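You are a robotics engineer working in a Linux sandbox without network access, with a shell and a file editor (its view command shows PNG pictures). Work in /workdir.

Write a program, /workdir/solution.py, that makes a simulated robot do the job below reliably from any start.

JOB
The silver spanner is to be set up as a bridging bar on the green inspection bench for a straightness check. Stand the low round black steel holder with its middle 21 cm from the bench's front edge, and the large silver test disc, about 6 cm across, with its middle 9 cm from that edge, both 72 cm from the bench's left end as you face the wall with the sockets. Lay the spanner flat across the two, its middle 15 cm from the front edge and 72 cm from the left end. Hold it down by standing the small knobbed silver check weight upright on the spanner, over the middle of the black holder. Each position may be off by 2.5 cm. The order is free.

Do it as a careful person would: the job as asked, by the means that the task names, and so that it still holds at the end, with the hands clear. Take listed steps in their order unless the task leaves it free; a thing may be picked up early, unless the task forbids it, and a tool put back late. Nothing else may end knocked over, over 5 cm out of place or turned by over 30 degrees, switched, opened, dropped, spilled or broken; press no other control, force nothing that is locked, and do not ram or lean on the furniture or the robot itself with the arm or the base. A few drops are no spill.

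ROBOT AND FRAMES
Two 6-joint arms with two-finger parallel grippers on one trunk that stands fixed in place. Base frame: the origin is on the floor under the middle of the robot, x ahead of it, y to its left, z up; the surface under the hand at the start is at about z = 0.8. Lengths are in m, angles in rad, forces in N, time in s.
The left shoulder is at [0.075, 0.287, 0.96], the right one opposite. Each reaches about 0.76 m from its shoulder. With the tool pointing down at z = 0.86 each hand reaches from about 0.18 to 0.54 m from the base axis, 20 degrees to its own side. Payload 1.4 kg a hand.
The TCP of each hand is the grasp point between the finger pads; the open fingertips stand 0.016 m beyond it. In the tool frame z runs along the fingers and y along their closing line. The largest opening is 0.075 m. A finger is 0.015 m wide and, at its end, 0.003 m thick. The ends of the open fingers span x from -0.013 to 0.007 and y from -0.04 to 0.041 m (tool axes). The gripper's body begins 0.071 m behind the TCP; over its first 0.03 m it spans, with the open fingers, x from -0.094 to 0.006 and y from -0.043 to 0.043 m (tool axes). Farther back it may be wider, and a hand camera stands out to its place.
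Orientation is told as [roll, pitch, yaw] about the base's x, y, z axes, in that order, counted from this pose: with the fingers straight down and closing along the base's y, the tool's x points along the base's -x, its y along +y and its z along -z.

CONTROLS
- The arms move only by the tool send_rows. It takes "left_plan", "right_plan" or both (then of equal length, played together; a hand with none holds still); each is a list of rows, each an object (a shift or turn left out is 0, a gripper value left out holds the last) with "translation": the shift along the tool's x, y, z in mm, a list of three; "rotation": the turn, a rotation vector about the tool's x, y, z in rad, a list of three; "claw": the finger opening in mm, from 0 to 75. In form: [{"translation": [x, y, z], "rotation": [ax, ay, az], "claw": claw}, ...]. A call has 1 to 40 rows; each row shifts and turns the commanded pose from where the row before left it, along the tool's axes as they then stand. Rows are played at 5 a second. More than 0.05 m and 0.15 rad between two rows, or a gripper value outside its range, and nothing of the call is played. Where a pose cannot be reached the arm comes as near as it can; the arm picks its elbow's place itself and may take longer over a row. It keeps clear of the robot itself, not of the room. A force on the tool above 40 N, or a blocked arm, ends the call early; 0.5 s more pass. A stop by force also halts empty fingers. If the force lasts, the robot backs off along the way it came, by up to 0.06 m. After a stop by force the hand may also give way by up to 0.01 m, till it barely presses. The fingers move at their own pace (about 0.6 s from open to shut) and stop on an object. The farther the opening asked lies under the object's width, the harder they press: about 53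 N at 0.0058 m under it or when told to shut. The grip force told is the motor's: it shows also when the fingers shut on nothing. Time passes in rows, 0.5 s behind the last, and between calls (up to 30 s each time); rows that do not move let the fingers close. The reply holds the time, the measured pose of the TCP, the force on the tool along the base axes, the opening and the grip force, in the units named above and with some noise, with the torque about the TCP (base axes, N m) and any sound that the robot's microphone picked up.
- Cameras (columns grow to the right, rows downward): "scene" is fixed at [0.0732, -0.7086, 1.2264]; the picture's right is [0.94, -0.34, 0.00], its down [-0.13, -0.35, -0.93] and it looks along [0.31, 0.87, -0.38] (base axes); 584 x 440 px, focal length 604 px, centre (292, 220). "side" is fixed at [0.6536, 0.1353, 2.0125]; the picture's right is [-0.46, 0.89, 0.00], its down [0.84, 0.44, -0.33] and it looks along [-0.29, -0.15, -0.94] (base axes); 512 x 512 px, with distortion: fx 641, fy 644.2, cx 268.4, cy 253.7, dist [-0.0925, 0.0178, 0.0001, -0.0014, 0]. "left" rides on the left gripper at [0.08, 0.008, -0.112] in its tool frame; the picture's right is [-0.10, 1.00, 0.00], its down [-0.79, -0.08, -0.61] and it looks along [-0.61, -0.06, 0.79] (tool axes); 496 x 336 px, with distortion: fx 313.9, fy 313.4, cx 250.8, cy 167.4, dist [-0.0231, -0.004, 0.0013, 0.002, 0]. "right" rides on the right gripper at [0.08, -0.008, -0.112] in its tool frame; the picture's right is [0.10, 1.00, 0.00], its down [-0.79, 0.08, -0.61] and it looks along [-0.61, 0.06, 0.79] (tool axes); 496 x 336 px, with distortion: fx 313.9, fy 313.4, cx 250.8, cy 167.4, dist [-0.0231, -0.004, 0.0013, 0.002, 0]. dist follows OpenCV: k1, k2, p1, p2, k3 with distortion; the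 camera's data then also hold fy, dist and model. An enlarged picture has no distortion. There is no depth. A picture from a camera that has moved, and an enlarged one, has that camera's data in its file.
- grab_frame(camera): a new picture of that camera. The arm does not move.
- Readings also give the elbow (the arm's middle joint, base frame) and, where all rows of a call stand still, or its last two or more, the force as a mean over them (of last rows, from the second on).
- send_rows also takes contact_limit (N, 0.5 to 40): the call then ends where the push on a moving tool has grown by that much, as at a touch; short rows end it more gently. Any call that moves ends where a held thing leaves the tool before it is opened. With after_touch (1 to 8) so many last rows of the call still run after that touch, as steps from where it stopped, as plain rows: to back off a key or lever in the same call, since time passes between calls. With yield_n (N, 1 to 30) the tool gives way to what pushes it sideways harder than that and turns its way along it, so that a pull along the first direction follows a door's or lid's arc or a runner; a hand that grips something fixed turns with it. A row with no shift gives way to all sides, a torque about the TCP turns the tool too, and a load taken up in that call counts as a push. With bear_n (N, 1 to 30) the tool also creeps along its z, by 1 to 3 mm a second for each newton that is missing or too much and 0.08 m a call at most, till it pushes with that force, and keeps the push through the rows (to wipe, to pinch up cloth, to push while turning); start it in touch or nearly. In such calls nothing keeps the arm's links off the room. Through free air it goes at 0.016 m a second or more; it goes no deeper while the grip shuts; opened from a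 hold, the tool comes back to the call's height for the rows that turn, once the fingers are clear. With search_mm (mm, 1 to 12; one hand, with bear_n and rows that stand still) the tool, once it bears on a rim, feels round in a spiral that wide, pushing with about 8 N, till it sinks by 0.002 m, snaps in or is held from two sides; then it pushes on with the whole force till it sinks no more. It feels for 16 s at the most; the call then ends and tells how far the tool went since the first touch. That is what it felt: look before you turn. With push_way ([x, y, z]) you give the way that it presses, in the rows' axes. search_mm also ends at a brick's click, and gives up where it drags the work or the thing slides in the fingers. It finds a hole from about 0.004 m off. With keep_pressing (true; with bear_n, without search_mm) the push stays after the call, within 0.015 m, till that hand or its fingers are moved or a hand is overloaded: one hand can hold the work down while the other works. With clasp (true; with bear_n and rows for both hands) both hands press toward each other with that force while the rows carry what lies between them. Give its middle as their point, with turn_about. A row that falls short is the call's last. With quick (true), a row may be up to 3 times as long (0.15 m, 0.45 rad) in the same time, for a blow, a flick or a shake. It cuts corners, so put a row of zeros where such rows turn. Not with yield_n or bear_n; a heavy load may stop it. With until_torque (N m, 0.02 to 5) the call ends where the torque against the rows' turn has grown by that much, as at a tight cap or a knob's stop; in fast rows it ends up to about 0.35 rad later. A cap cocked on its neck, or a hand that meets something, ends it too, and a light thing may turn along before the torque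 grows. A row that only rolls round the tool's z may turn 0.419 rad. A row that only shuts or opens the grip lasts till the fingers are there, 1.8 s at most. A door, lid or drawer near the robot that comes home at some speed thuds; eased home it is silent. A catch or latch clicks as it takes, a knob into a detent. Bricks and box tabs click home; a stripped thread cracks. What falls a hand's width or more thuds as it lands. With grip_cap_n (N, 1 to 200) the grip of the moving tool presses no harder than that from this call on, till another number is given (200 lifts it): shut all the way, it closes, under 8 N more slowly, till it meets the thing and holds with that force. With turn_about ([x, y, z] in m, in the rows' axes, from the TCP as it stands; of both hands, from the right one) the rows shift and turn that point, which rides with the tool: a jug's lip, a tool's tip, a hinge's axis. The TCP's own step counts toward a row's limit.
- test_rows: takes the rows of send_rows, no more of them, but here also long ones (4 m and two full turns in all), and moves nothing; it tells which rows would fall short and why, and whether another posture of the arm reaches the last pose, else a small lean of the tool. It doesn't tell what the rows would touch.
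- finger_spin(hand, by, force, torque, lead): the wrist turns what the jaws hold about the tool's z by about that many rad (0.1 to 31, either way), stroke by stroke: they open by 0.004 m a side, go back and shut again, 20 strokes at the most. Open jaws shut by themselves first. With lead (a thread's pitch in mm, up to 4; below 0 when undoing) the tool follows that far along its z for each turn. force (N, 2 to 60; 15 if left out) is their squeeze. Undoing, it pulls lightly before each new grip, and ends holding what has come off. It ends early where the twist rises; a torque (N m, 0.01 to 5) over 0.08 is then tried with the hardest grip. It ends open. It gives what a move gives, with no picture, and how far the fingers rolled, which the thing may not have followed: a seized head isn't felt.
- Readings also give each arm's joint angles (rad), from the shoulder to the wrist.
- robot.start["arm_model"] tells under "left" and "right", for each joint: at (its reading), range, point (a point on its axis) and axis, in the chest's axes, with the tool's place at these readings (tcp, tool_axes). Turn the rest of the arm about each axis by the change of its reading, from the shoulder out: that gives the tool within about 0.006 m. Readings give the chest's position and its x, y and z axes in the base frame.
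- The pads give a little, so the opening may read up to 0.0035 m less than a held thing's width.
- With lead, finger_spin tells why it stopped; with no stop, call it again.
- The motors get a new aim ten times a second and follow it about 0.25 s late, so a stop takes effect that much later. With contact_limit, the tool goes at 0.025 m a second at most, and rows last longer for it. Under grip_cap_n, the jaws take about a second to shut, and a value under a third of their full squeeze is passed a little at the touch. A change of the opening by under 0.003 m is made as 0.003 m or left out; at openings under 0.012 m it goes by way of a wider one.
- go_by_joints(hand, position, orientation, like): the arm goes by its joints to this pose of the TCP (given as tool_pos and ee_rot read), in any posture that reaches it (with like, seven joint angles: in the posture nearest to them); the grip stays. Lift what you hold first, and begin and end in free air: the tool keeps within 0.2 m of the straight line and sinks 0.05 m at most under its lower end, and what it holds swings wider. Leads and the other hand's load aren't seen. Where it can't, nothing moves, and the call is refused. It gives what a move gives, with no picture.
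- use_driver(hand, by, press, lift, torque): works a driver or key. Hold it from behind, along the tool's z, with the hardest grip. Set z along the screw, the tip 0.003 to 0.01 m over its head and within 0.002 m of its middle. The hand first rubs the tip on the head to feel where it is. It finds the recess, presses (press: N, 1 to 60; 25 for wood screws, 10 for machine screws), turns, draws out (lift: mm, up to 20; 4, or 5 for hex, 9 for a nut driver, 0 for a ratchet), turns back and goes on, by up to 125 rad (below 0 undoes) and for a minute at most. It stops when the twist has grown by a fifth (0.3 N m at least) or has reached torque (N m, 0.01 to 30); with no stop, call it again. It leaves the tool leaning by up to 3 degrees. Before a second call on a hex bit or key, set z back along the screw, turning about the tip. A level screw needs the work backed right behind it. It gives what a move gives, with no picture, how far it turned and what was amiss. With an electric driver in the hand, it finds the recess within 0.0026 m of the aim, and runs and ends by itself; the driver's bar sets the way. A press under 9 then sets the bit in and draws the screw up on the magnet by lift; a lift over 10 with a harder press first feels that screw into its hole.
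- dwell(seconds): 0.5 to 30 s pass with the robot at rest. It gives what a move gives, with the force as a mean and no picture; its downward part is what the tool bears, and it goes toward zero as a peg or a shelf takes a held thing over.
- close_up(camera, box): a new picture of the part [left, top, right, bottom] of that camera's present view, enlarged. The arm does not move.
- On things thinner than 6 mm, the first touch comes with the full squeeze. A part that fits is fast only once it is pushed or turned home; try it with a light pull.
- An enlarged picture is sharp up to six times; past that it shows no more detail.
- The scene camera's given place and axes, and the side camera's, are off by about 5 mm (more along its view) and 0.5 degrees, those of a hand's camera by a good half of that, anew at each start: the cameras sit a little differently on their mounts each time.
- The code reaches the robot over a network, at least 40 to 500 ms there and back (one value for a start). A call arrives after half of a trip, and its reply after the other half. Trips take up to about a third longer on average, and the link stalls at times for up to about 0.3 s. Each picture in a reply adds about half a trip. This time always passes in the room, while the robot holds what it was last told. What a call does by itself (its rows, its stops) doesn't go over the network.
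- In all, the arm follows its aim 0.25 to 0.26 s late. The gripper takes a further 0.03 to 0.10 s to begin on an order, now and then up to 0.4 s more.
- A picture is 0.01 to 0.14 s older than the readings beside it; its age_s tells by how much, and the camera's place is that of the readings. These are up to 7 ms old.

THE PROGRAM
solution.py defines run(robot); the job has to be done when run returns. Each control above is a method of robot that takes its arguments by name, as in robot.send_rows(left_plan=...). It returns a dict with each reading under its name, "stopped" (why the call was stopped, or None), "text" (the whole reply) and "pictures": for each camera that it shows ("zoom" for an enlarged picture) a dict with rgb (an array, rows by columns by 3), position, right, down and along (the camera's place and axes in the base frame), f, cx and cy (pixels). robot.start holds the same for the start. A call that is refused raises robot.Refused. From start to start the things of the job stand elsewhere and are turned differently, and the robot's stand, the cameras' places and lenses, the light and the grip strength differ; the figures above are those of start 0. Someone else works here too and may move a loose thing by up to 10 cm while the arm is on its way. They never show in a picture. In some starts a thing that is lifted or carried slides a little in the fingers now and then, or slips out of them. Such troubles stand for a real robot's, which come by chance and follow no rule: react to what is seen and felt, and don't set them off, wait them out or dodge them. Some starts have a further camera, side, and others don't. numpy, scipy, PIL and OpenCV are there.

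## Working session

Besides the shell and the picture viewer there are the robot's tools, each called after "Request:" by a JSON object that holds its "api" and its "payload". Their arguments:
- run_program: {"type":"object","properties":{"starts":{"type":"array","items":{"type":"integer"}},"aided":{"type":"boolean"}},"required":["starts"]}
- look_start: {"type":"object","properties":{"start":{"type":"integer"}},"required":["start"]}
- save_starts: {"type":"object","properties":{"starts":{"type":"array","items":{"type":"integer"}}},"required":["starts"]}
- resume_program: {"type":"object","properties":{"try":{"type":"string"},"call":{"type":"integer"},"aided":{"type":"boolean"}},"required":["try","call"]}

Start 0 reads:
t: 0.0
left_tool_pos: [0.2582, 0.0919, 1.0139]
left_ee_rot: [0.0, -0.009, -0.002]
left_ft_force: [-0.1, 0.2, -1.0]
left_ft_torque: [-0.04, -0.03, 0.01]
left_width: 0.075
left_grip_force: 0.0
left_joint angles: [0.714, 0.183, 0.0, 1.489, 1.464, 1.578, 0.71]
left_elbow: [0.1113, 0.2561, 1.2198]
right_tool_pos: [0.2933, -0.1577, 1.0256]
right_ee_rot: [0.013, -0.005, 0.002]
right_ft_force: [0.2, 0.0, -0.3]
right_ft_torque: [-0.03, -0.03, 0.01]
right_width: 0.075
right_grip_force: 0.0
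right_joint angles: [0.469, 0.157, 0.0, 1.473, 1.501, 1.562, 0.468]
right_elbow: [0.1149, -0.272, 1.221]
chest position: [-0.0001, -0.0, 0.9603]
chest axes: [[1.0, -0.0002, 0.0], [0.0002, 1.0, 0.0], [0.0, 0.0, 1.0]]
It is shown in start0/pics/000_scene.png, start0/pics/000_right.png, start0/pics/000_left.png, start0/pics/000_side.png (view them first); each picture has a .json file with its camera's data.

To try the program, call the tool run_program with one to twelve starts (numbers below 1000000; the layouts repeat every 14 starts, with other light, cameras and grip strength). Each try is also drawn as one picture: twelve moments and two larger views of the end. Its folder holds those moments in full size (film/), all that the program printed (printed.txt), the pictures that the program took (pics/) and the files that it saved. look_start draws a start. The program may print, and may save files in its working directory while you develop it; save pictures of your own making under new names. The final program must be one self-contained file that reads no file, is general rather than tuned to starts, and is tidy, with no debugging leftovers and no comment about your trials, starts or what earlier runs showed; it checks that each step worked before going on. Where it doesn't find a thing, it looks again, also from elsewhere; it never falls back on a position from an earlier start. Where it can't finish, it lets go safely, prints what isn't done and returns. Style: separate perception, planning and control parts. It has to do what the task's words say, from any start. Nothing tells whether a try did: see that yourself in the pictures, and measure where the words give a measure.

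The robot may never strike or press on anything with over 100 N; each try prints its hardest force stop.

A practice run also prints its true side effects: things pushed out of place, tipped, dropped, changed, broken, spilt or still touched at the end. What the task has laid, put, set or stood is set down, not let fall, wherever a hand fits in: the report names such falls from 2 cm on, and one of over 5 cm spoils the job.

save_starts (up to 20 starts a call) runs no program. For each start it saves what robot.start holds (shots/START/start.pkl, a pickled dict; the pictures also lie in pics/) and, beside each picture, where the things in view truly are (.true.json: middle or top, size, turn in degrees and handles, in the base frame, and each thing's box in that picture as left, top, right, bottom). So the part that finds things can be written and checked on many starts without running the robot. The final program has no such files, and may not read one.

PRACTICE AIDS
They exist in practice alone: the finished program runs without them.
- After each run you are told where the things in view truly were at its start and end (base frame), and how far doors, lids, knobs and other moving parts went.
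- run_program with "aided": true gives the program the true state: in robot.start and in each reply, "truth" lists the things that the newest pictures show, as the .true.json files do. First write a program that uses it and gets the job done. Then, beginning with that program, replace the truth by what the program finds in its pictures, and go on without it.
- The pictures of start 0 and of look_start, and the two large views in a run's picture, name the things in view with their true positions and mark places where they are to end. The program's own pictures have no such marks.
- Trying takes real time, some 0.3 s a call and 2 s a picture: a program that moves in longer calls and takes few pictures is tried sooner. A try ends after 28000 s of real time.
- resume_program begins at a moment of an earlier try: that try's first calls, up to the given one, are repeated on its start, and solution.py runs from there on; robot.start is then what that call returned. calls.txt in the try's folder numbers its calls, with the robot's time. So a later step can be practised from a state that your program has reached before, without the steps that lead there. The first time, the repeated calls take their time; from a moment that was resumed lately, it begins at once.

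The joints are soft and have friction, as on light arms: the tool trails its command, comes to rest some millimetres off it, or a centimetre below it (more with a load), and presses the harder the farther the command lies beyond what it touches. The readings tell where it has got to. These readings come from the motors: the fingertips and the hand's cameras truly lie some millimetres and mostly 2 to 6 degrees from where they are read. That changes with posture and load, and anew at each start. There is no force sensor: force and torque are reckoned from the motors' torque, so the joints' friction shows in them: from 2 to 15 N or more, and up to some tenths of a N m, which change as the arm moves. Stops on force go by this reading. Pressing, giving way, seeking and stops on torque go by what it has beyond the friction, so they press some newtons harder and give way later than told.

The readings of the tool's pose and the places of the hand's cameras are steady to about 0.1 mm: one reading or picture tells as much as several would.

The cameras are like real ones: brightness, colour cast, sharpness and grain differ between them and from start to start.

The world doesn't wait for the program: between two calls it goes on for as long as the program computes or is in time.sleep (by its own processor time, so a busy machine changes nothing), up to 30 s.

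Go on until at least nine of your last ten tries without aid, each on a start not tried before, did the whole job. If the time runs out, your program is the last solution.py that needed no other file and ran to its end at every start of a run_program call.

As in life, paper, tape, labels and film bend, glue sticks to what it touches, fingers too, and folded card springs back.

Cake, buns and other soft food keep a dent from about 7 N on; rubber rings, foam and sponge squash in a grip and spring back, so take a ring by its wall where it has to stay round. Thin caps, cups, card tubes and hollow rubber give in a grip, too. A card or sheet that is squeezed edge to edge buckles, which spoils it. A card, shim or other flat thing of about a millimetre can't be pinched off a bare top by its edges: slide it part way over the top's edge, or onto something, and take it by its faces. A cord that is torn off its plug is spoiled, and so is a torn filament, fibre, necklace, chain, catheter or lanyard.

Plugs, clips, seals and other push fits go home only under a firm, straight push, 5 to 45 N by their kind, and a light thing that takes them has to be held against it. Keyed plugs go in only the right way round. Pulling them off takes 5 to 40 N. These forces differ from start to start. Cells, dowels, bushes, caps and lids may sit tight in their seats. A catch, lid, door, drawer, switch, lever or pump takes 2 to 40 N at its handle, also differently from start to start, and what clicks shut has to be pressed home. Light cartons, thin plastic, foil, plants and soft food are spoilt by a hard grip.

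```bash
cd /workdir; ls -laR . | head -50; cat start0/pics/*.json; nproc; free -g; python3 -c "import cv2, scipy, numpy; print(cv2.__version__, scipy.__version__, numpy.__version__)"; pip list 2>/dev/null
```

```text
.:
total 16
drwxr-xr-x  4 agent agent 4096 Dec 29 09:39 .
drwxr-xr-x 22 root  root  4096 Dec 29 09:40 ..
drwxr-xr-x  2 agent agent 4096 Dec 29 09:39 pics
drwxr-xr-x  3 agent agent 4096 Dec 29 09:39 start0

./pics:
total 8
drwxr-xr-x 2 agent agent 4096 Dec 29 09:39 .
drwxr-xr-x 4 agent agent 4096 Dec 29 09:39 ..

./start0:
total 12
drwxr-xr-x 3 agent agent 4096 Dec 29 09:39 .
drwxr-xr-x 4 agent agent 4096 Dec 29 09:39 ..
drwxr-xr-x 2 agent agent 4096 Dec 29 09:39 pics

./start0/pics:
total 1236
drwxr-xr-x 2 agent agent   4096 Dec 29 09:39 .
drwxr-xr-x 3 agent agent   4096 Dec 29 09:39 ..
-rw-r--r-- 1 agent agent    275 Jan  1  1970 000_left.json
-rw-r--r-- 1 agent agent 274681 Jan  1  1970 000_left.png
-rw-r--r-- 1 agent agent    273 Jan  1  1970 000_right.json
-rw-r--r-- 1 agent agent 215088 Jan  1  1970 000_right.png
-rw-r--r-- 1 agent agent    198 Jan  1  1970 000_scene.json
-rw-r--r-- 1 agent agent 364815 Jan  1  1970 000_scene.png
-rw-r--r-- 1 agent agent    275 Jan  1  1970 000_side.json
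-rw-r--r-- 1 agent agent 374661 Jan  1  1970 000_side.png
{"position": [0.1773, 0.0998, 1.1246], "right": [0.1001, 0.995, 0.0009], "down": [0.7816, -0.0792, 0.6188], "along": [0.6157, -0.0612, -0.7855], "f": 313.9, "cx": 250.8, "cy": 167.4, "fy": 313.4, "dist": [-0.0231, -0.004, 0.0013, 0.002, 0], "model": "radial", "age_s": 0.023}{"position": [0.2119, -0.1672, 1.1366], "right": [-0.0991, 0.995, 0.0115], "down": [0.7839, 0.0708, 0.6168], "along": [0.613, 0.0701, -0.7871], "f": 313.9, "cx": 250.8, "cy": 167.4, "fy": 313.4, "dist": [-0.0231, -0.004, 0.0013, 0.002, 0], "model": "radial", "age_s": 0.04}{"position": [0.0732, -0.7086, 1.2264], "right": [0.942, -0.3356, 0.0], "down": [-0.1264, -0.3547, -0.9264], "along": [0.3109, 0.8727, -0.3765], "f": 604.4, "cx": 292.0, "cy": 220.0, "age_s": 0.044}{"position": [0.6536, 0.1353, 2.0125], "right": [-0.4618, 0.887, 0.0], "down": [0.8372, 0.4359, -0.3303], "along": [-0.293, -0.1525, -0.9439], "f": 641.0, "cx": 268.4, "cy": 253.7, "fy": 644.2, "dist": [-0.0925, 0.0178, 0.0001, -0.0014, 0], "model": "radial", "age_s": 0.084}2
               total        used        free      shared  buff/cache   available
Mem:               3           0           3           0           0           3
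Swap:              0           0           0
4.12.0 1.16.1 2.3.5
```

View /workdir/start0/pics/000_scene.png

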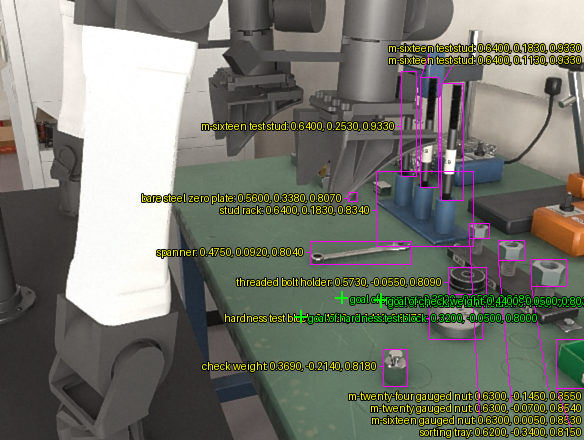

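View /workdir/start0/pics/000_right.png

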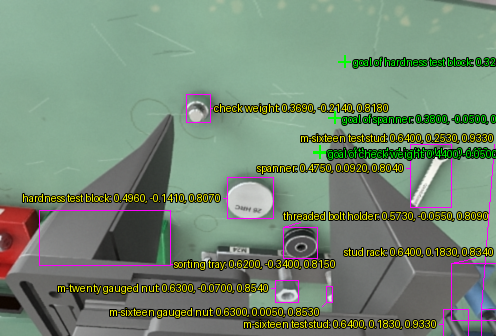

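View /workdir/start0/pics/000_left.png

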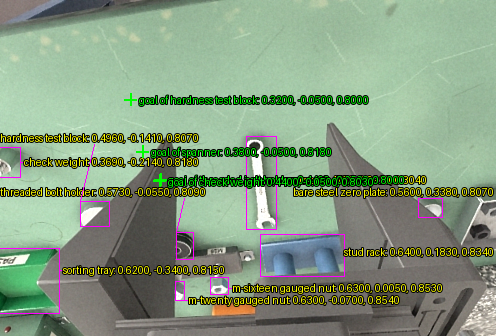

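View /workdir/start0/pics/000_side.png

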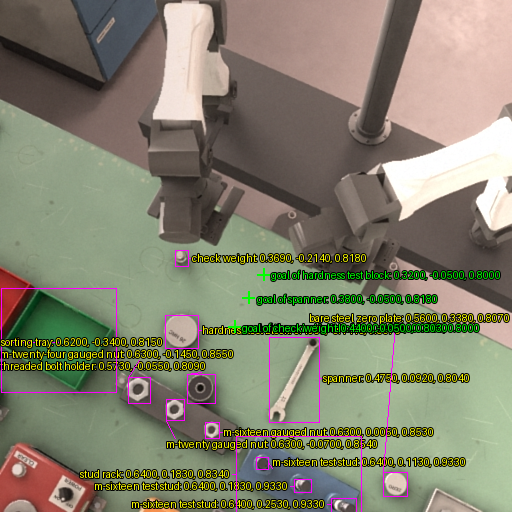

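Request:
{"api": "save_starts", "payload": {"starts": [0,1,2,3,4,5,6,7,8,9,10,11,12,13,14,15,16,17,18,19]}}

```text
shots/0: start.pkl, pics/000_scene.true.json, pics/000_right.true.json, pics/000_left.true.json, pics/000_side.true.json
shots/1: start.pkl, pics/000_scene.true.json, pics/000_right.true.json, pics/000_left.true.json, pics/000_side.true.json
shots/2: start.pkl, pics/000_scene.true.json, pics/000_right.true.json, pics/000_left.true.json, pics/000_side.true.json
shots/3: start.pkl, pics/000_scene.true.json, pics/000_right.true.json, pics/000_left.true.json, pics/000_side.true.json
shots/4: start.pkl, pics/000_scene.true.json, pics/000_right.true.json, pics/000_left.true.json, pics/000_side.true.json
shots/5: start.pkl, pics/000_scene.true.json, pics/000_right.true.json, pics/000_left.true.json, pics/000_side.true.json
shots/6: start.pkl, pics/000_scene.true.json, pics/000_right.true.json, pics/000_left.true.json, pics/000_side.true.json
shots/7: start.pkl, pics/000_scene.true.json, pics/000_right.true.json, pics/000_left.true.json, pics/000_side.true.json
shots/8: start.pkl, pics/000_scene.true.json, pics/000_right.true.json, pics/000_left.true.json, pics/000_side.true.json
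shots/9: start.pkl, pics/000_scene.true.json, pics/000_right.true.json, pics/000_left.true.json, pics/000_side.true.json
shots/10: start.pkl, pics/000_scene.true.json, pics/000_right.true.json, pics/000_left.true.json, pics/000_side.true.json
shots/11: start.pkl, pics/000_scene.true.json, pics/000_right.true.json, pics/000_left.true.json, pics/000_side.true.json
shots/12: start.pkl, pics/000_scene.true.json, pics/000_right.true.json, pics/000_left.true.json, pics/000_side.true.json
shots/13: start.pkl, pics/000_scene.true.json, pics/000_right.true.json, pics/000_left.true.json, pics/000_side.true.json
shots/14: start.pkl, pics/000_scene.true.json, pics/000_right.true.json, pics/000_left.true.json, pics/000_side.true.json
shots/15: start.pkl, pics/000_scene.true.json, pics/000_right.true.json, pics/000_left.true.json, pics/000_side.true.json
shots/16: start.pkl, pics/000_scene.true.json, pics/000_right.true.json, pics/000_left.true.json, pics/000_side.true.json
shots/17: start.pkl, pics/000_scene.true.json, pics/000_right.true.json, pics/000_left.true.json, pics/000_side.true.json
shots/18: start.pkl, pics/000_scene.true.json, pics/000_right.true.json, pics/000_left.true.json, pics/000_side.true.json
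shots/19: start.pkl, pics/000_scene.true.json, pics/000_right.true.json, pics/000_left.true.json, pics/000_side.true.json
```

```bash
cd /workdir; mkdir -p tools tmp; cat > tools/summ.py <<'E'
import pickle,json,glob,sys,os
import numpy as np
for s in sorted(int(x) for x in os.listdir('shots')):
    d=pickle.load(open(f'shots/{s}/start.pkl','rb'))
    T={}
    for f in glob.glob(f'shots/{s}/pics/*.true.json'):
        for t in json.load(open(f))['things']:
            T.setdefault(t['name'],t)
    print(s,list(d['pictures']),d['left_tool_pos'],d['right_tool_pos'],d['chest position'])
    for n in ['inspection bench front','threaded bolt holder','hardness test block','spanner','check weight','stud rack','bare steel zero plate']:
        t=T.get(n)
        if t: print('    ',n,t.get('centre',t.get('top')),t['size'],t['yaw'])
    print('    others',[n for n in T if n not in ['inspection bench front','threaded bolt holder','hardness test block','spanner','check weight','stud rack','bare steel zero plate','m-sixteen test stud'] and 'gauged' not in n])
E
python3 tools/summ.py
cat > tools/mont.py <<'E'
import pickle,sys,cv2,numpy as np
cam=sys.argv[1]; out=sys.argv[2]; ss=[int(x) for x in sys.argv[3:]]
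ims=[]
for s in ss:
    d=pickle.load(open(f'shots/{s}/start.pkl','rb'))
    if cam not in d['pictures']: continue
    im=d['pictures'][cam]['rgb'][:,:,::-1].copy()
    cv2.putText(im,str(s),(5,20),0,0.7,(0,0,255),2); ims.append(im)
H=max(i.shape[0] for i in ims);W=max(i.shape[1] for i in ims)
n=3; rows=(len(ims)+n-1)//n
M=np.zeros((rows*H,n*W,3),np.uint8)
for k,i in enumerate(ims): M[k//n*H:k//n*H+i.shape[0],k%n*W:k%n*W+i.shape[1]]=i
cv2.imwrite(out,M)
E
python3 tools/mont.py scene tmp/m_scene.png 0 1 2 3 4 5 6 7 8; python3 tools/mont.py side tmp/m_side.png 0 1 2 3 4 5 6 7 8;python3 tools/mont.py right tmp/m_right.png 0 1 2 3 4 5 6 7 8
```

```text
0 ['scene', 'right', 'left', 'side'] [0.2582, 0.0919, 1.0139] [0.2933, -0.1577, 1.0256] [-0.0001, -0.0, 0.9603]
     inspection bench front [0.37, -0.05, 0.8] [1.24, 0.22] -90.0
     threaded bolt holder [0.573, -0.055, 0.809] [0.052, 0.052, 0.018] -36.0
     hardness test block [0.496, -0.141, 0.807] [0.064, 0.064, 0.015] -96.0
     spanner [0.475, 0.092, 0.804] [0.174, 0.03, 0.009] 0.0
     check weight [0.369, -0.214, 0.818] [0.024, 0.024, 0.035] 127.0
     stud rack [0.64, 0.183, 0.834] [0.21, 0.08, 0.068] -90.0
     bare steel zero plate [0.56, 0.338, 0.807] [0.04, 0.04, 0.015] -83.0
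    others ['sorting tray']
1 ['scene', 'right', 'left', 'side'] [0.2693, 0.4503, 0.9894] [0.3033, -0.1369, 0.992] [0.0, -0.0001, 0.9598]
     inspection bench front [0.42, -0.05, 0.8] [1.24, 0.22] -90.0
     threaded bolt holder [0.571, 0.034, 0.809] [0.052, 0.052, 0.018] 122.0
     hardness test block [0.55, -0.158, 0.807] [0.064, 0.064, 0.015] -89.0
     spanner [0.423, 0.256, 0.804] [0.174, 0.03, 0.009] 0.0
     check weight [0.348, -0.15, 0.818] [0.024, 0.024, 0.035] 21.0
     bare steel zero plate [0.61, 0.395, 0.807] [0.04, 0.04, 0.015] -83.0
    others ['m-sixteen hex nut', 'sample tray']
2 ['scene', 'right', 'left', 'side'] [0.2691, 0.0505, 1.0175] [0.3292, -0.2178, 0.9921] [0.0, 0.0001, 0.96]
     inspection bench front [0.42, -0.1, 0.8] [1.24, 0.22] -90.0
     threaded bolt holder [0.592, -0.047, 0.809] [0.052, 0.052, 0.018] 148.0
     hardness test block [0.588, -0.164, 0.807] [0.064, 0.064, 0.015] 93.0
     spanner [0.476, 0.176, 0.804] [0.174, 0.03, 0.009] 0.0
     check weight [0.371, -0.162, 0.818] [0.024, 0.024, 0.035] 125.0
    others ['sorting tray']
3 ['scene', 'right', 'left', 'side'] [0.2623, 0.0739, 0.9925] [0.3253, -0.2237, 0.9956] [0.0001, 0.0002, 0.96]
     inspection bench front [0.42, -0.05, 0.8] [1.24, 0.22] -90.0
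     threaded bolt holder [0.596, -0.083, 0.809] [0.052, 0.052, 0.018] -167.0
     hardness test block [0.593, -0.188, 0.807] [0.064, 0.064, 0.015] -79.0
     spanner [0.404, 0.188, 0.804] [0.174, 0.03, 0.009] 0.0
     check weight [0.34, -0.179, 0.818] [0.024, 0.024, 0.035] 78.0
    others ['sorting tray']
4 ['scene', 'right', 'left', 'side'] [0.3057, 0.1318, 0.9926] [0.3028, -0.1376, 0.9922] [0.0001, -0.0001, 0.9601]
     inspection bench front [0.42, -0.05, 0.8] [1.24, 0.22] -90.0
     threaded bolt holder [0.624, 0.06, 0.809] [0.052, 0.052, 0.018] 133.0
     hardness test block [0.582, -0.068, 0.807] [0.064, 0.064, 0.015] 153.0
     spanner [0.438, 0.157, 0.804] [0.174, 0.03, 0.009] 0.0
     check weight [0.324, -0.123, 0.818] [0.024, 0.024, 0.035] -89.0
     stud rack [0.69, 0.229, 0.834] [0.21, 0.08, 0.068] -90.0
    others []
5 ['scene', 'right', 'left', 'side'] [0.2675, 0.0585, 0.9924] [0.3161, -0.2773, 0.9915] [-0.0, -0.0002, 0.9601]
     inspection bench front [0.47, -0.1, 0.8] [1.24, 0.22] -90.0
     threaded bolt holder [0.625, -0.05, 0.809] [0.052, 0.052, 0.018] -41.0
     hardness test block [0.663, -0.245, 0.807] [0.064, 0.064, 0.015] -60.0
     spanner [0.493, 0.022, 0.804] [0.174, 0.03, 0.009] 0.0
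     check weight [0.409, -0.315, 0.818] [0.024, 0.024, 0.035] -158.0
    others []
6 ['scene', 'right', 'left', 'side'] [0.2845, 0.4326, 0.9877] [0.3283, -0.2177, 0.9943] [-0.0001, -0.0002, 0.9599]
     inspection bench front [0.47, -0.1, 0.8] [1.24, 0.22] -90.0
     threaded bolt holder [0.679, 0.038, 0.809] [0.052, 0.052, 0.018] -13.0
     hardness test block [0.653, -0.182, 0.807] [0.064, 0.064, 0.015] -142.0
     spanner [0.539, 0.098, 0.804] [0.174, 0.03, 0.009] 0.0
     check weight [0.425, -0.194, 0.818] [0.024, 0.024, 0.035] 29.0
     bare steel zero plate [0.66, 0.347, 0.807] [0.04, 0.04, 0.015] -83.0
    others ['m-sixteen hex nut']
7 ['scene', 'right', 'left', 'side'] [0.2849, 0.4267, 0.9892] [0.3329, -0.2122, 0.9919] [-0.0, -0.0001, 0.96]
     inspection bench front [0.37, -0.1, 0.8] [1.24, 0.22] -90.0
     threaded bolt holder [0.54, 0.006, 0.809] [0.052, 0.052, 0.018] -35.0
     hardness test block [0.568, -0.15, 0.807] [0.064, 0.064, 0.015] 176.0
     spanner [0.379, 0.101, 0.804] [0.174, 0.03, 0.009] 0.0
     check weight [0.255, -0.129, 0.818] [0.024, 0.024, 0.035] 20.0
     bare steel zero plate [0.56, 0.344, 0.807] [0.04, 0.04, 0.015] -83.0
    others ['m-sixteen hex nut', 'sample tray', 'sorting tray']
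8 ['scene', 'right', 'left', 'side'] [0.2645, 0.073, 1.0131] [0.291, -0.1627, 0.992] [-0.0, 0.0002, 0.9601]
     inspection bench front [0.42, -0.1, 0.8] [1.24, 0.22] -90.0
     threaded bolt holder [0.563, -0.121, 0.809] [0.052, 0.052, 0.018] -4.0
     hardness test block [0.554, -0.205, 0.807] [0.064, 0.064, 0.015] -7.0
     spanner [0.494, 0.126, 0.804] [0.174, 0.03, 0.009] 0.0
     check weight [0.331, -0.163, 0.818] [0.024, 0.024, 0.035] 125.0
    others []
9 ['scene', 'right', 'left', 'side'] [0.2788, 0.4393, 0.9895] [0.2813, -0.1796, 1.015] [-0.0, -0.0001, 0.96]
     inspection bench front [0.37, -0.05, 0.8] [1.24, 0.22] -90.0
     threaded bolt holder [0.493, 0.012, 0.809] [0.052, 0.052, 0.018] -142.0
     hardness test block [0.57, -0.205, 0.807] [0.064, 0.064, 0.015] 179.0
     spanner [0.341, 0.181, 0.804] [0.174, 0.03, 0.009] 0.0
     check weight [0.287, -0.146, 0.818] [0.024, 0.024, 0.035] 106.0
     bare steel zero plate [0.6, 0.365, 0.807] [0.04, 0.04, 0.015] -83.0
    others ['m-sixteen hex nut', 'sample tray', 'sorting tray']
10 ['scene', 'right', 'left', 'side'] [0.2765, 0.4404, 1.0178] [0.2862, -0.1711, 0.9917] [-0.0, -0.0001, 0.9599]
     inspection bench front [0.42, -0.05, 0.8] [1.24, 0.22] -90.0
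     threaded bolt holder [0.59, 0.043, 0.809] [0.052, 0.052, 0.018] 77.0
     hardness test block [0.584, -0.12, 0.807] [0.064, 0.064, 0.015] 44.0
     spanner [0.447, 0.086, 0.804] [0.174, 0.03, 0.009] 0.0
     check weight [0.327, -0.181, 0.818] [0.024, 0.024, 0.035] 114.0
     bare steel zero plate [0.61, 0.395, 0.807] [0.04, 0.04, 0.015] -83.0
    others ['m-sixteen hex nut', 'sample tray']
11 ['scene', 'right', 'left', 'side'] [0.2673, 0.4538, 0.9904] [0.2545, -0.1007, 1.0232] [-0.0, -0.0001, 0.9599]
     inspection bench front [0.42, -0.05, 0.8] [1.24, 0.22] -90.0
     threaded bolt holder [0.576, 0.012, 0.809] [0.052, 0.052, 0.018] -169.0
     hardness test block [0.603, -0.1, 0.807] [0.064, 0.064, 0.015] -2.0
     spanner [0.385, 0.271, 0.804] [0.174, 0.03, 0.009] 0.0
     check weight [0.315, -0.154, 0.818] [0.024, 0.024, 0.035] 134.0
     bare steel zero plate [0.61, 0.394, 0.807] [0.04, 0.04, 0.015] -83.0
    others ['m-sixteen hex nut', 'sample tray']
12 ['scene', 'right', 'left', 'side'] [0.2996, 0.1468, 0.992] [0.2528, -0.1, 1.0153] [-0.0001, -0.0001, 0.9599]
     inspection bench front [0.47, 0.0, 0.8] [1.24, 0.22] -90.0
     threaded bolt holder [0.616, 0.066, 0.809] [0.052, 0.052, 0.018] -81.0
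     hardness test block [0.607, -0.102, 0.807] [0.064, 0.064, 0.015] 66.0
     spanner [0.462, 0.132, 0.804] [0.174, 0.03, 0.009] 0.0
     check weight [0.399, -0.159, 0.818] [0.024, 0.024, 0.035] 67.0
    others []
13 ['scene', 'right', 'left', 'side'] [0.2702, 0.0435, 0.9925] [0.3027, -0.2525, 0.9918] [0.0001, -0.0001, 0.96]
     inspection bench front [0.42, -0.1, 0.8] [1.24, 0.22] -90.0
     threaded bolt holder [0.573, -0.057, 0.809] [0.052, 0.052, 0.018] -121.0
     hardness test block [0.546, -0.199, 0.807] [0.064, 0.064, 0.015] -101.0
     spanner [0.48, 0.057, 0.804] [0.174, 0.03, 0.009] 0.0
     check weight [0.388, -0.273, 0.818] [0.024, 0.024, 0.035] 43.0
    others ['sorting tray']
14 ['scene', 'right', 'left', 'side'] [0.2675, 0.06, 0.9926] [0.32, -0.2365, 1.0315] [0.0, -0.0001, 0.9601]
     inspection bench front [0.37, -0.05, 0.8] [1.24, 0.22] -90.0
     threaded bolt holder [0.573, -0.055, 0.809] [0.052, 0.052, 0.018] -36.0
     hardness test block [0.496, -0.141, 0.807] [0.064, 0.064, 0.015] -96.0
     spanner [0.475, 0.092, 0.804] [0.174, 0.03, 0.009] 0.0
     check weight [0.369, -0.214, 0.818] [0.024, 0.024, 0.035] 127.0
     stud rack [0.64, 0.183, 0.834] [0.21, 0.08, 0.068] -90.0
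     bare steel zero plate [0.56, 0.338, 0.807] [0.04, 0.04, 0.015] -83.0
    others ['sorting tray']
15 ['scene', 'right', 'left', 'side'] [0.3079, 0.1259, 0.9925] [0.3075, -0.1278, 0.9918] [0.0001, 0.0, 0.96]
     inspection bench front [0.42, -0.05, 0.8] [1.24, 0.22] -90.0
     threaded bolt holder [0.571, 0.034, 0.809] [0.052, 0.052, 0.018] 122.0
     hardness test block [0.55, -0.158, 0.807] [0.064, 0.064, 0.015] -89.0
     spanner [0.423, 0.256, 0.804] [0.174, 0.03, 0.009] 0.0
     check weight [0.348, -0.15, 0.818] [0.024, 0.024, 0.035] 21.0
     stud rack [0.69, 0.24, 0.834] [0.21, 0.08, 0.068] -90.0
     bare steel zero plate [0.61, 0.395, 0.807] [0.04, 0.04, 0.015] -83.0
    others []
16 ['scene', 'right', 'left', 'side'] [0.2837, 0.4306, 0.9903] [0.2967, -0.1519, 0.992] [0.0001, 0.0003, 0.9601]
     inspection bench front [0.42, -0.1, 0.8] [1.24, 0.22] -90.0
     threaded bolt holder [0.592, -0.047, 0.809] [0.052, 0.052, 0.018] 148.0
     hardness test block [0.588, -0.164, 0.807] [0.064, 0.064, 0.015] 93.0
     spanner [0.476, 0.176, 0.804] [0.174, 0.03, 0.009] 0.0
     check weight [0.371, -0.162, 0.818] [0.024, 0.024, 0.035] 125.0
     bare steel zero plate [0.61, 0.348, 0.807] [0.04, 0.04, 0.015] -83.0
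    others ['m-sixteen hex nut', 'sample tray']
17 ['scene', 'right', 'left', 'side'] [0.2686, 0.054, 0.9922] [0.3356, -0.2087, 0.9967] [-0.0001, 0.0001, 0.96]
     inspection bench front [0.42, -0.05, 0.8] [1.24, 0.22] -90.0
     threaded bolt holder [0.596, -0.083, 0.809] [0.052, 0.052, 0.018] -167.0
     hardness test block [0.593, -0.188, 0.807] [0.064, 0.064, 0.015] -79.0
     spanner [0.404, 0.188, 0.804] [0.174, 0.03, 0.009] 0.0
     check weight [0.34, -0.179, 0.818] [0.024, 0.024, 0.035] 78.0
    others ['sorting tray']
18 ['scene', 'right', 'left', 'side'] [0.3028, 0.1387, 0.9925] [0.3134, -0.112, 0.9922] [-0.0002, -0.0, 0.96]
     inspection bench front [0.42, -0.05, 0.8] [1.24, 0.22] -90.0
     threaded bolt holder [0.624, 0.06, 0.809] [0.052, 0.052, 0.018] 133.0
     hardness test block [0.582, -0.068, 0.807] [0.064, 0.064, 0.015] 153.0
     spanner [0.438, 0.157, 0.804] [0.174, 0.03, 0.009] 0.0
     check weight [0.324, -0.123, 0.818] [0.024, 0.024, 0.035] -89.0
     stud rack [0.69, 0.229, 0.834] [0.21, 0.08, 0.068] -90.0
     bare steel zero plate [0.61, 0.384, 0.807] [0.04, 0.04, 0.015] -83.0
    others []
19 ['scene', 'right', 'left', 'side'] [0.2631, 0.0686, 0.9925] [0.2812, -0.1779, 1.0326] [-0.0, 0.0, 0.96]
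     inspection bench front [0.47, -0.1, 0.8] [1.24, 0.22] -90.0
     threaded bolt holder [0.625, -0.05, 0.809] [0.052, 0.052, 0.018] -41.0
     hardness test block [0.663, -0.245, 0.807] [0.064, 0.064, 0.015] -60.0
     spanner [0.493, 0.022, 0.804] [0.174, 0.03, 0.009] 0.0
     check weight [0.409, -0.315, 0.818] [0.024, 0.024, 0.035] -158.0
    others []
```

View /workdir/tmp/m_scene.png

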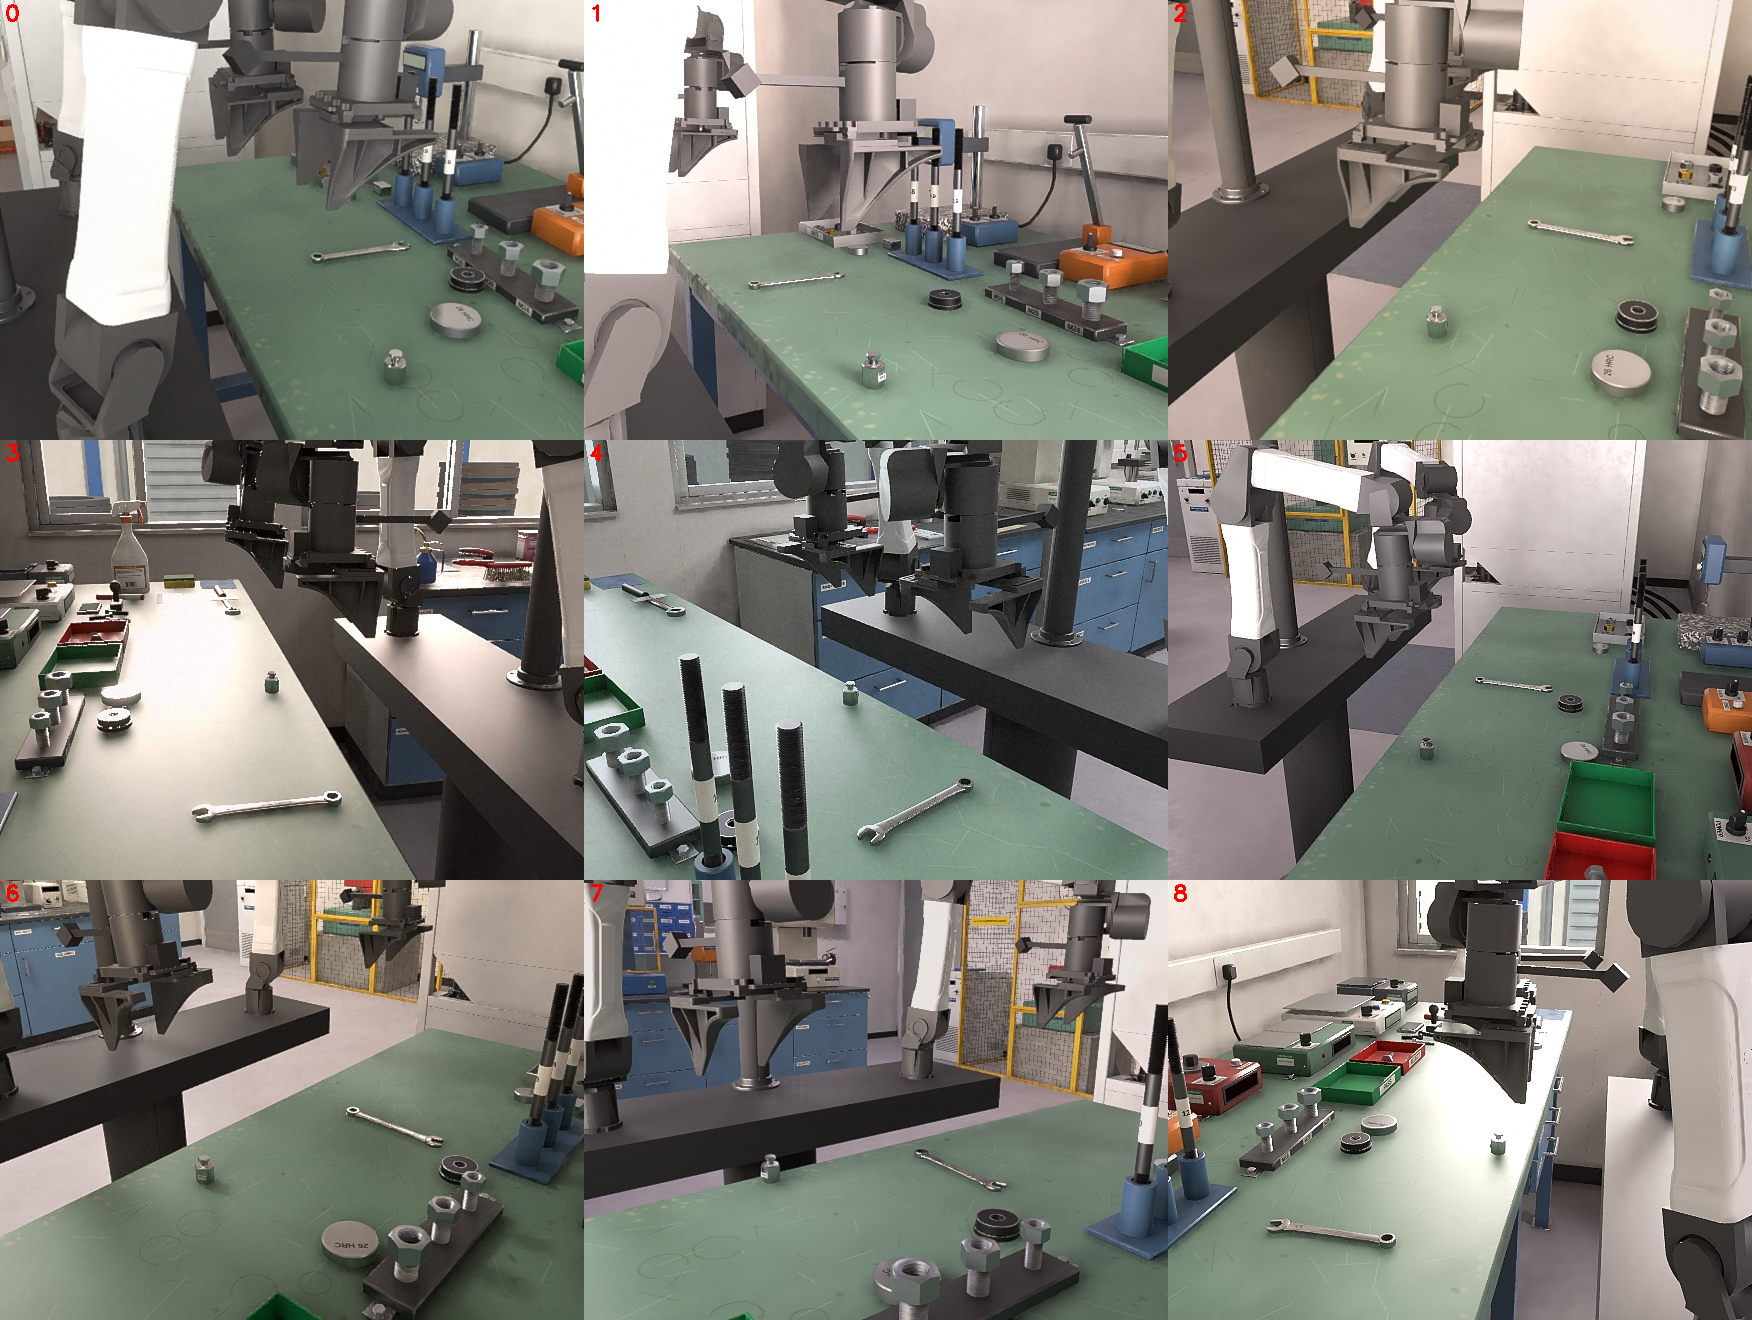

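View /workdir/tmp/m_side.png

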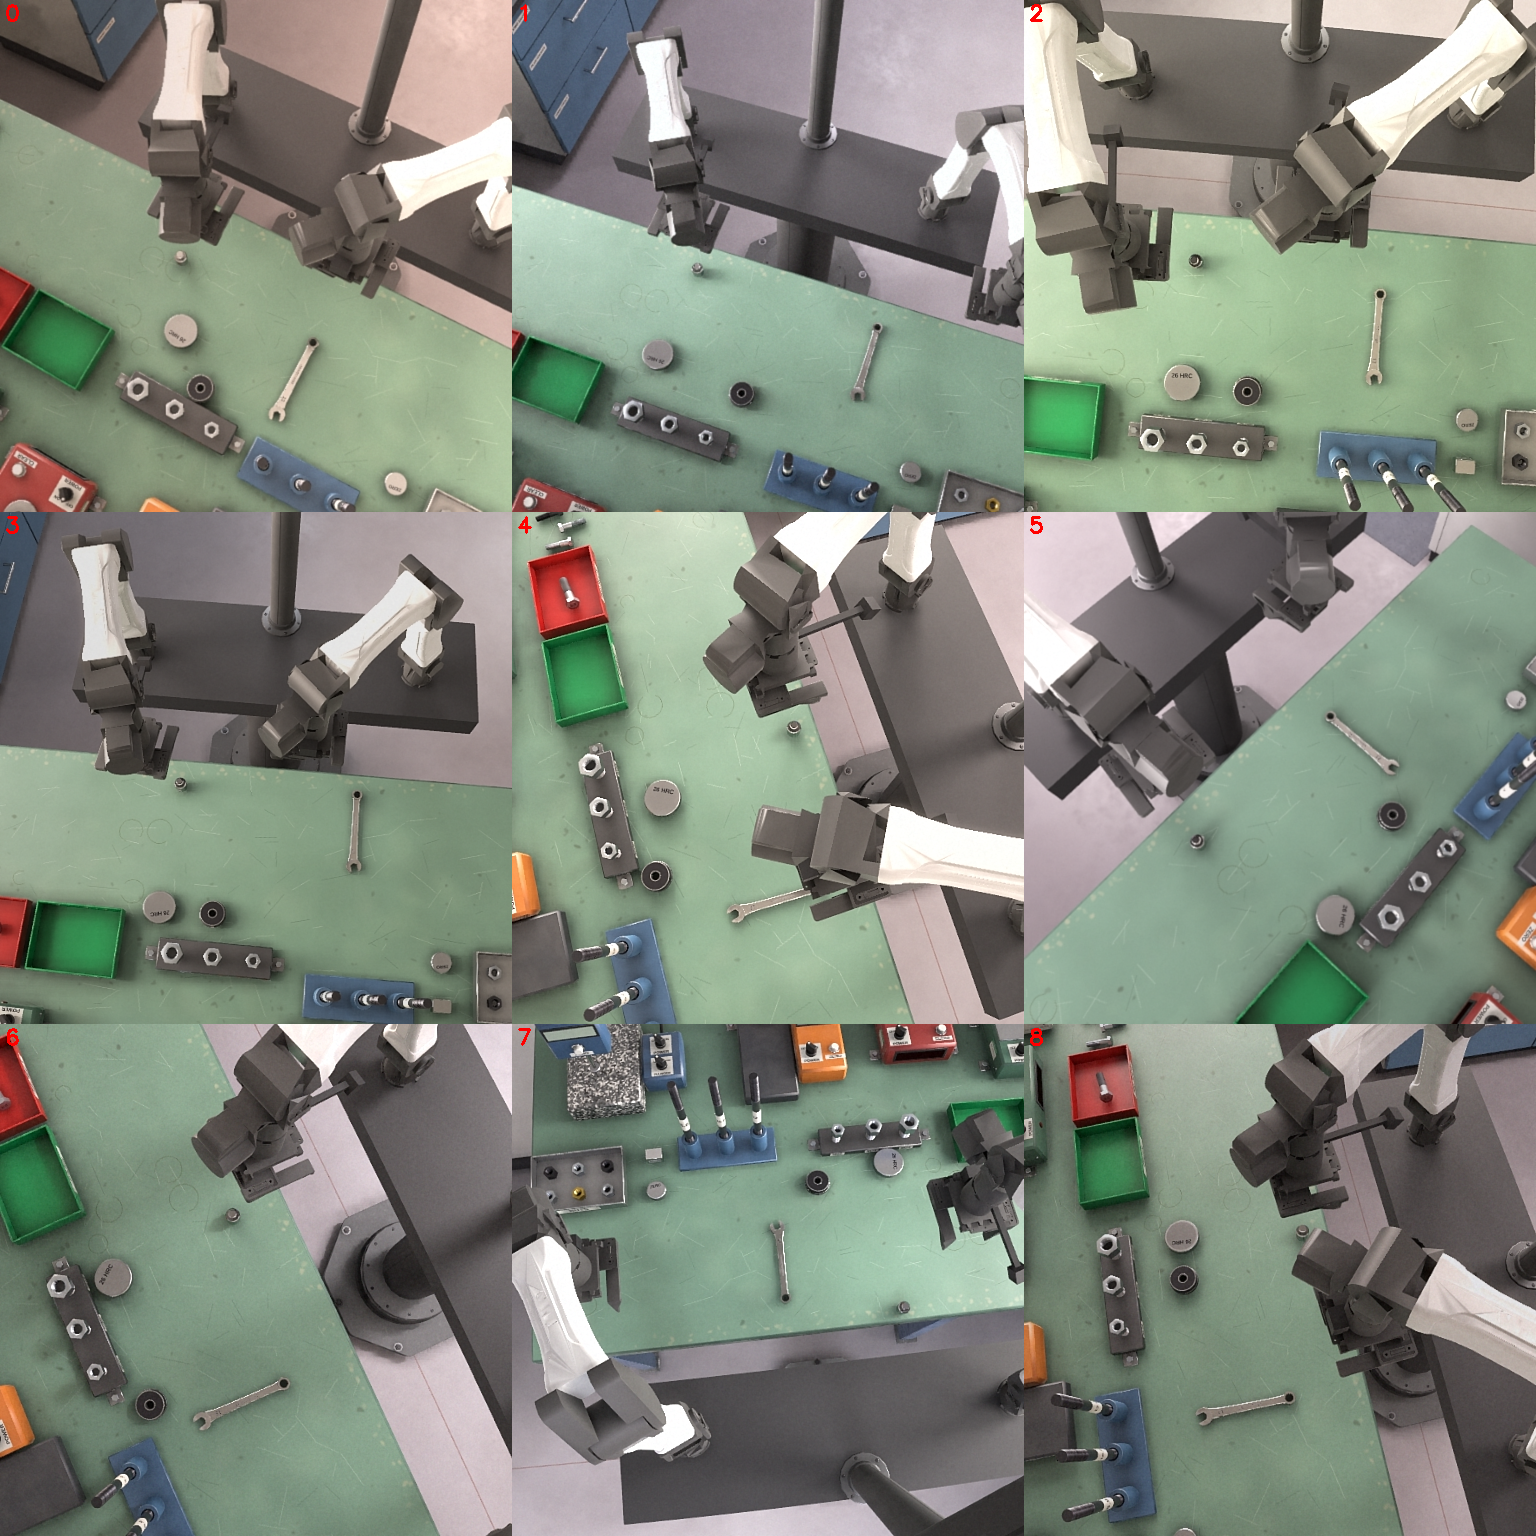

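Request:
{"api": "save_starts", "payload": {"starts": [20,21,22,23,24,25,26,27,28,29,30,31,32,33,34,35,36,37,38,39]}}

```text
shots/20: start.pkl, pics/000_scene.true.json, pics/000_right.true.json, pics/000_left.true.json, pics/000_side.true.json
shots/21: start.pkl, pics/000_scene.true.json, pics/000_right.true.json, pics/000_left.true.json, pics/000_side.true.json
shots/22: start.pkl, pics/000_scene.true.json, pics/000_right.true.json, pics/000_left.true.json, pics/000_side.true.json
shots/23: start.pkl, pics/000_scene.true.json, pics/000_right.true.json, pics/000_left.true.json, pics/000_side.true.json
shots/24: start.pkl, pics/000_scene.true.json, pics/000_right.true.json, pics/000_left.true.json, pics/000_side.true.json
shots/25: start.pkl, pics/000_scene.true.json, pics/000_right.true.json, pics/000_left.true.json, pics/000_side.true.json
shots/26: start.pkl, pics/000_scene.true.json, pics/000_right.true.json, pics/000_left.true.json, pics/000_side.true.json
shots/27: start.pkl, pics/000_scene.true.json, pics/000_right.true.json, pics/000_left.true.json, pics/000_side.true.json
shots/28: start.pkl, pics/000_scene.true.json, pics/000_right.true.json, pics/000_left.true.json, pics/000_side.true.json
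shots/29: start.pkl, pics/000_scene.true.json, pics/000_right.true.json, pics/000_left.true.json, pics/000_side.true.json
shots/30: start.pkl, pics/000_scene.true.json, pics/000_right.true.json, pics/000_left.true.json, pics/000_side.true.json
shots/31: start.pkl, pics/000_scene.true.json, pics/000_right.true.json, pics/000_left.true.json, pics/000_side.true.json
shots/32: start.pkl, pics/000_scene.true.json, pics/000_right.true.json, pics/000_left.true.json, pics/000_side.true.json
shots/33: start.pkl, pics/000_scene.true.json, pics/000_right.true.json, pics/000_left.true.json, pics/000_side.true.json
shots/34: start.pkl, pics/000_scene.true.json, pics/000_right.true.json, pics/000_left.true.json, pics/000_side.true.json
shots/35: start.pkl, pics/000_scene.true.json, pics/000_right.true.json, pics/000_left.true.json, pics/000_side.true.json
shots/36: start.pkl, pics/000_scene.true.json, pics/000_right.true.json, pics/000_left.true.json, pics/000_side.true.json
shots/37: start.pkl, pics/000_scene.true.json, pics/000_right.true.json, pics/000_left.true.json, pics/000_side.true.json
shots/38: start.pkl, pics/000_scene.true.json, pics/000_right.true.json, pics/000_left.true.json, pics/000_side.true.json
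shots/39: start.pkl, pics/000_scene.true.json, pics/000_right.true.json, pics/000_left.true.json, pics/000_side.true.json
```

Request:
{"api": "look_start", "payload": {"start": 5}}

```text
t: 0.0
left_tool_pos: [0.2675, 0.0585, 0.9924]
left_ee_rot: [0.002, -0.007, -0.003]
left_ft_force: [-0.1, 0.1, -1.0]
left_ft_torque: [0.03, 0.0, 0.03]
left_width: 0.075
left_grip_force: 0.0
left_joint angles: [0.768, 0.293, 0.0, 1.438, 1.407, 1.578, 0.764]
left_elbow: [0.129, 0.2329, 1.2132]
right_tool_pos: [0.3161, -0.2773, 0.9915]
right_ee_rot: [0.007, 0.002, 0.0]
right_ft_force: [-0.8, -0.2, 0.7]
right_ft_torque: [-0.03, -0.02, -0.05]
right_width: 0.075
right_grip_force: 0.0
right_joint angles: [0.072, 0.112, 0.0, 1.663, 1.37, 1.564, 0.072]
right_elbow: [0.1089, -0.296, 1.222]
chest position: [-0.0, -0.0002, 0.9601]
chest axes: [[1.0, -0.0002, 0.0], [0.0002, 1.0, 0.0], [0.0, 0.0, 1.0]]
pictures: runs/003_start5/pics/000_scene.png, runs/003_start5/pics/000_right.png, runs/003_start5/pics/000_left.png, runs/003_start5/pics/000_side.png
```

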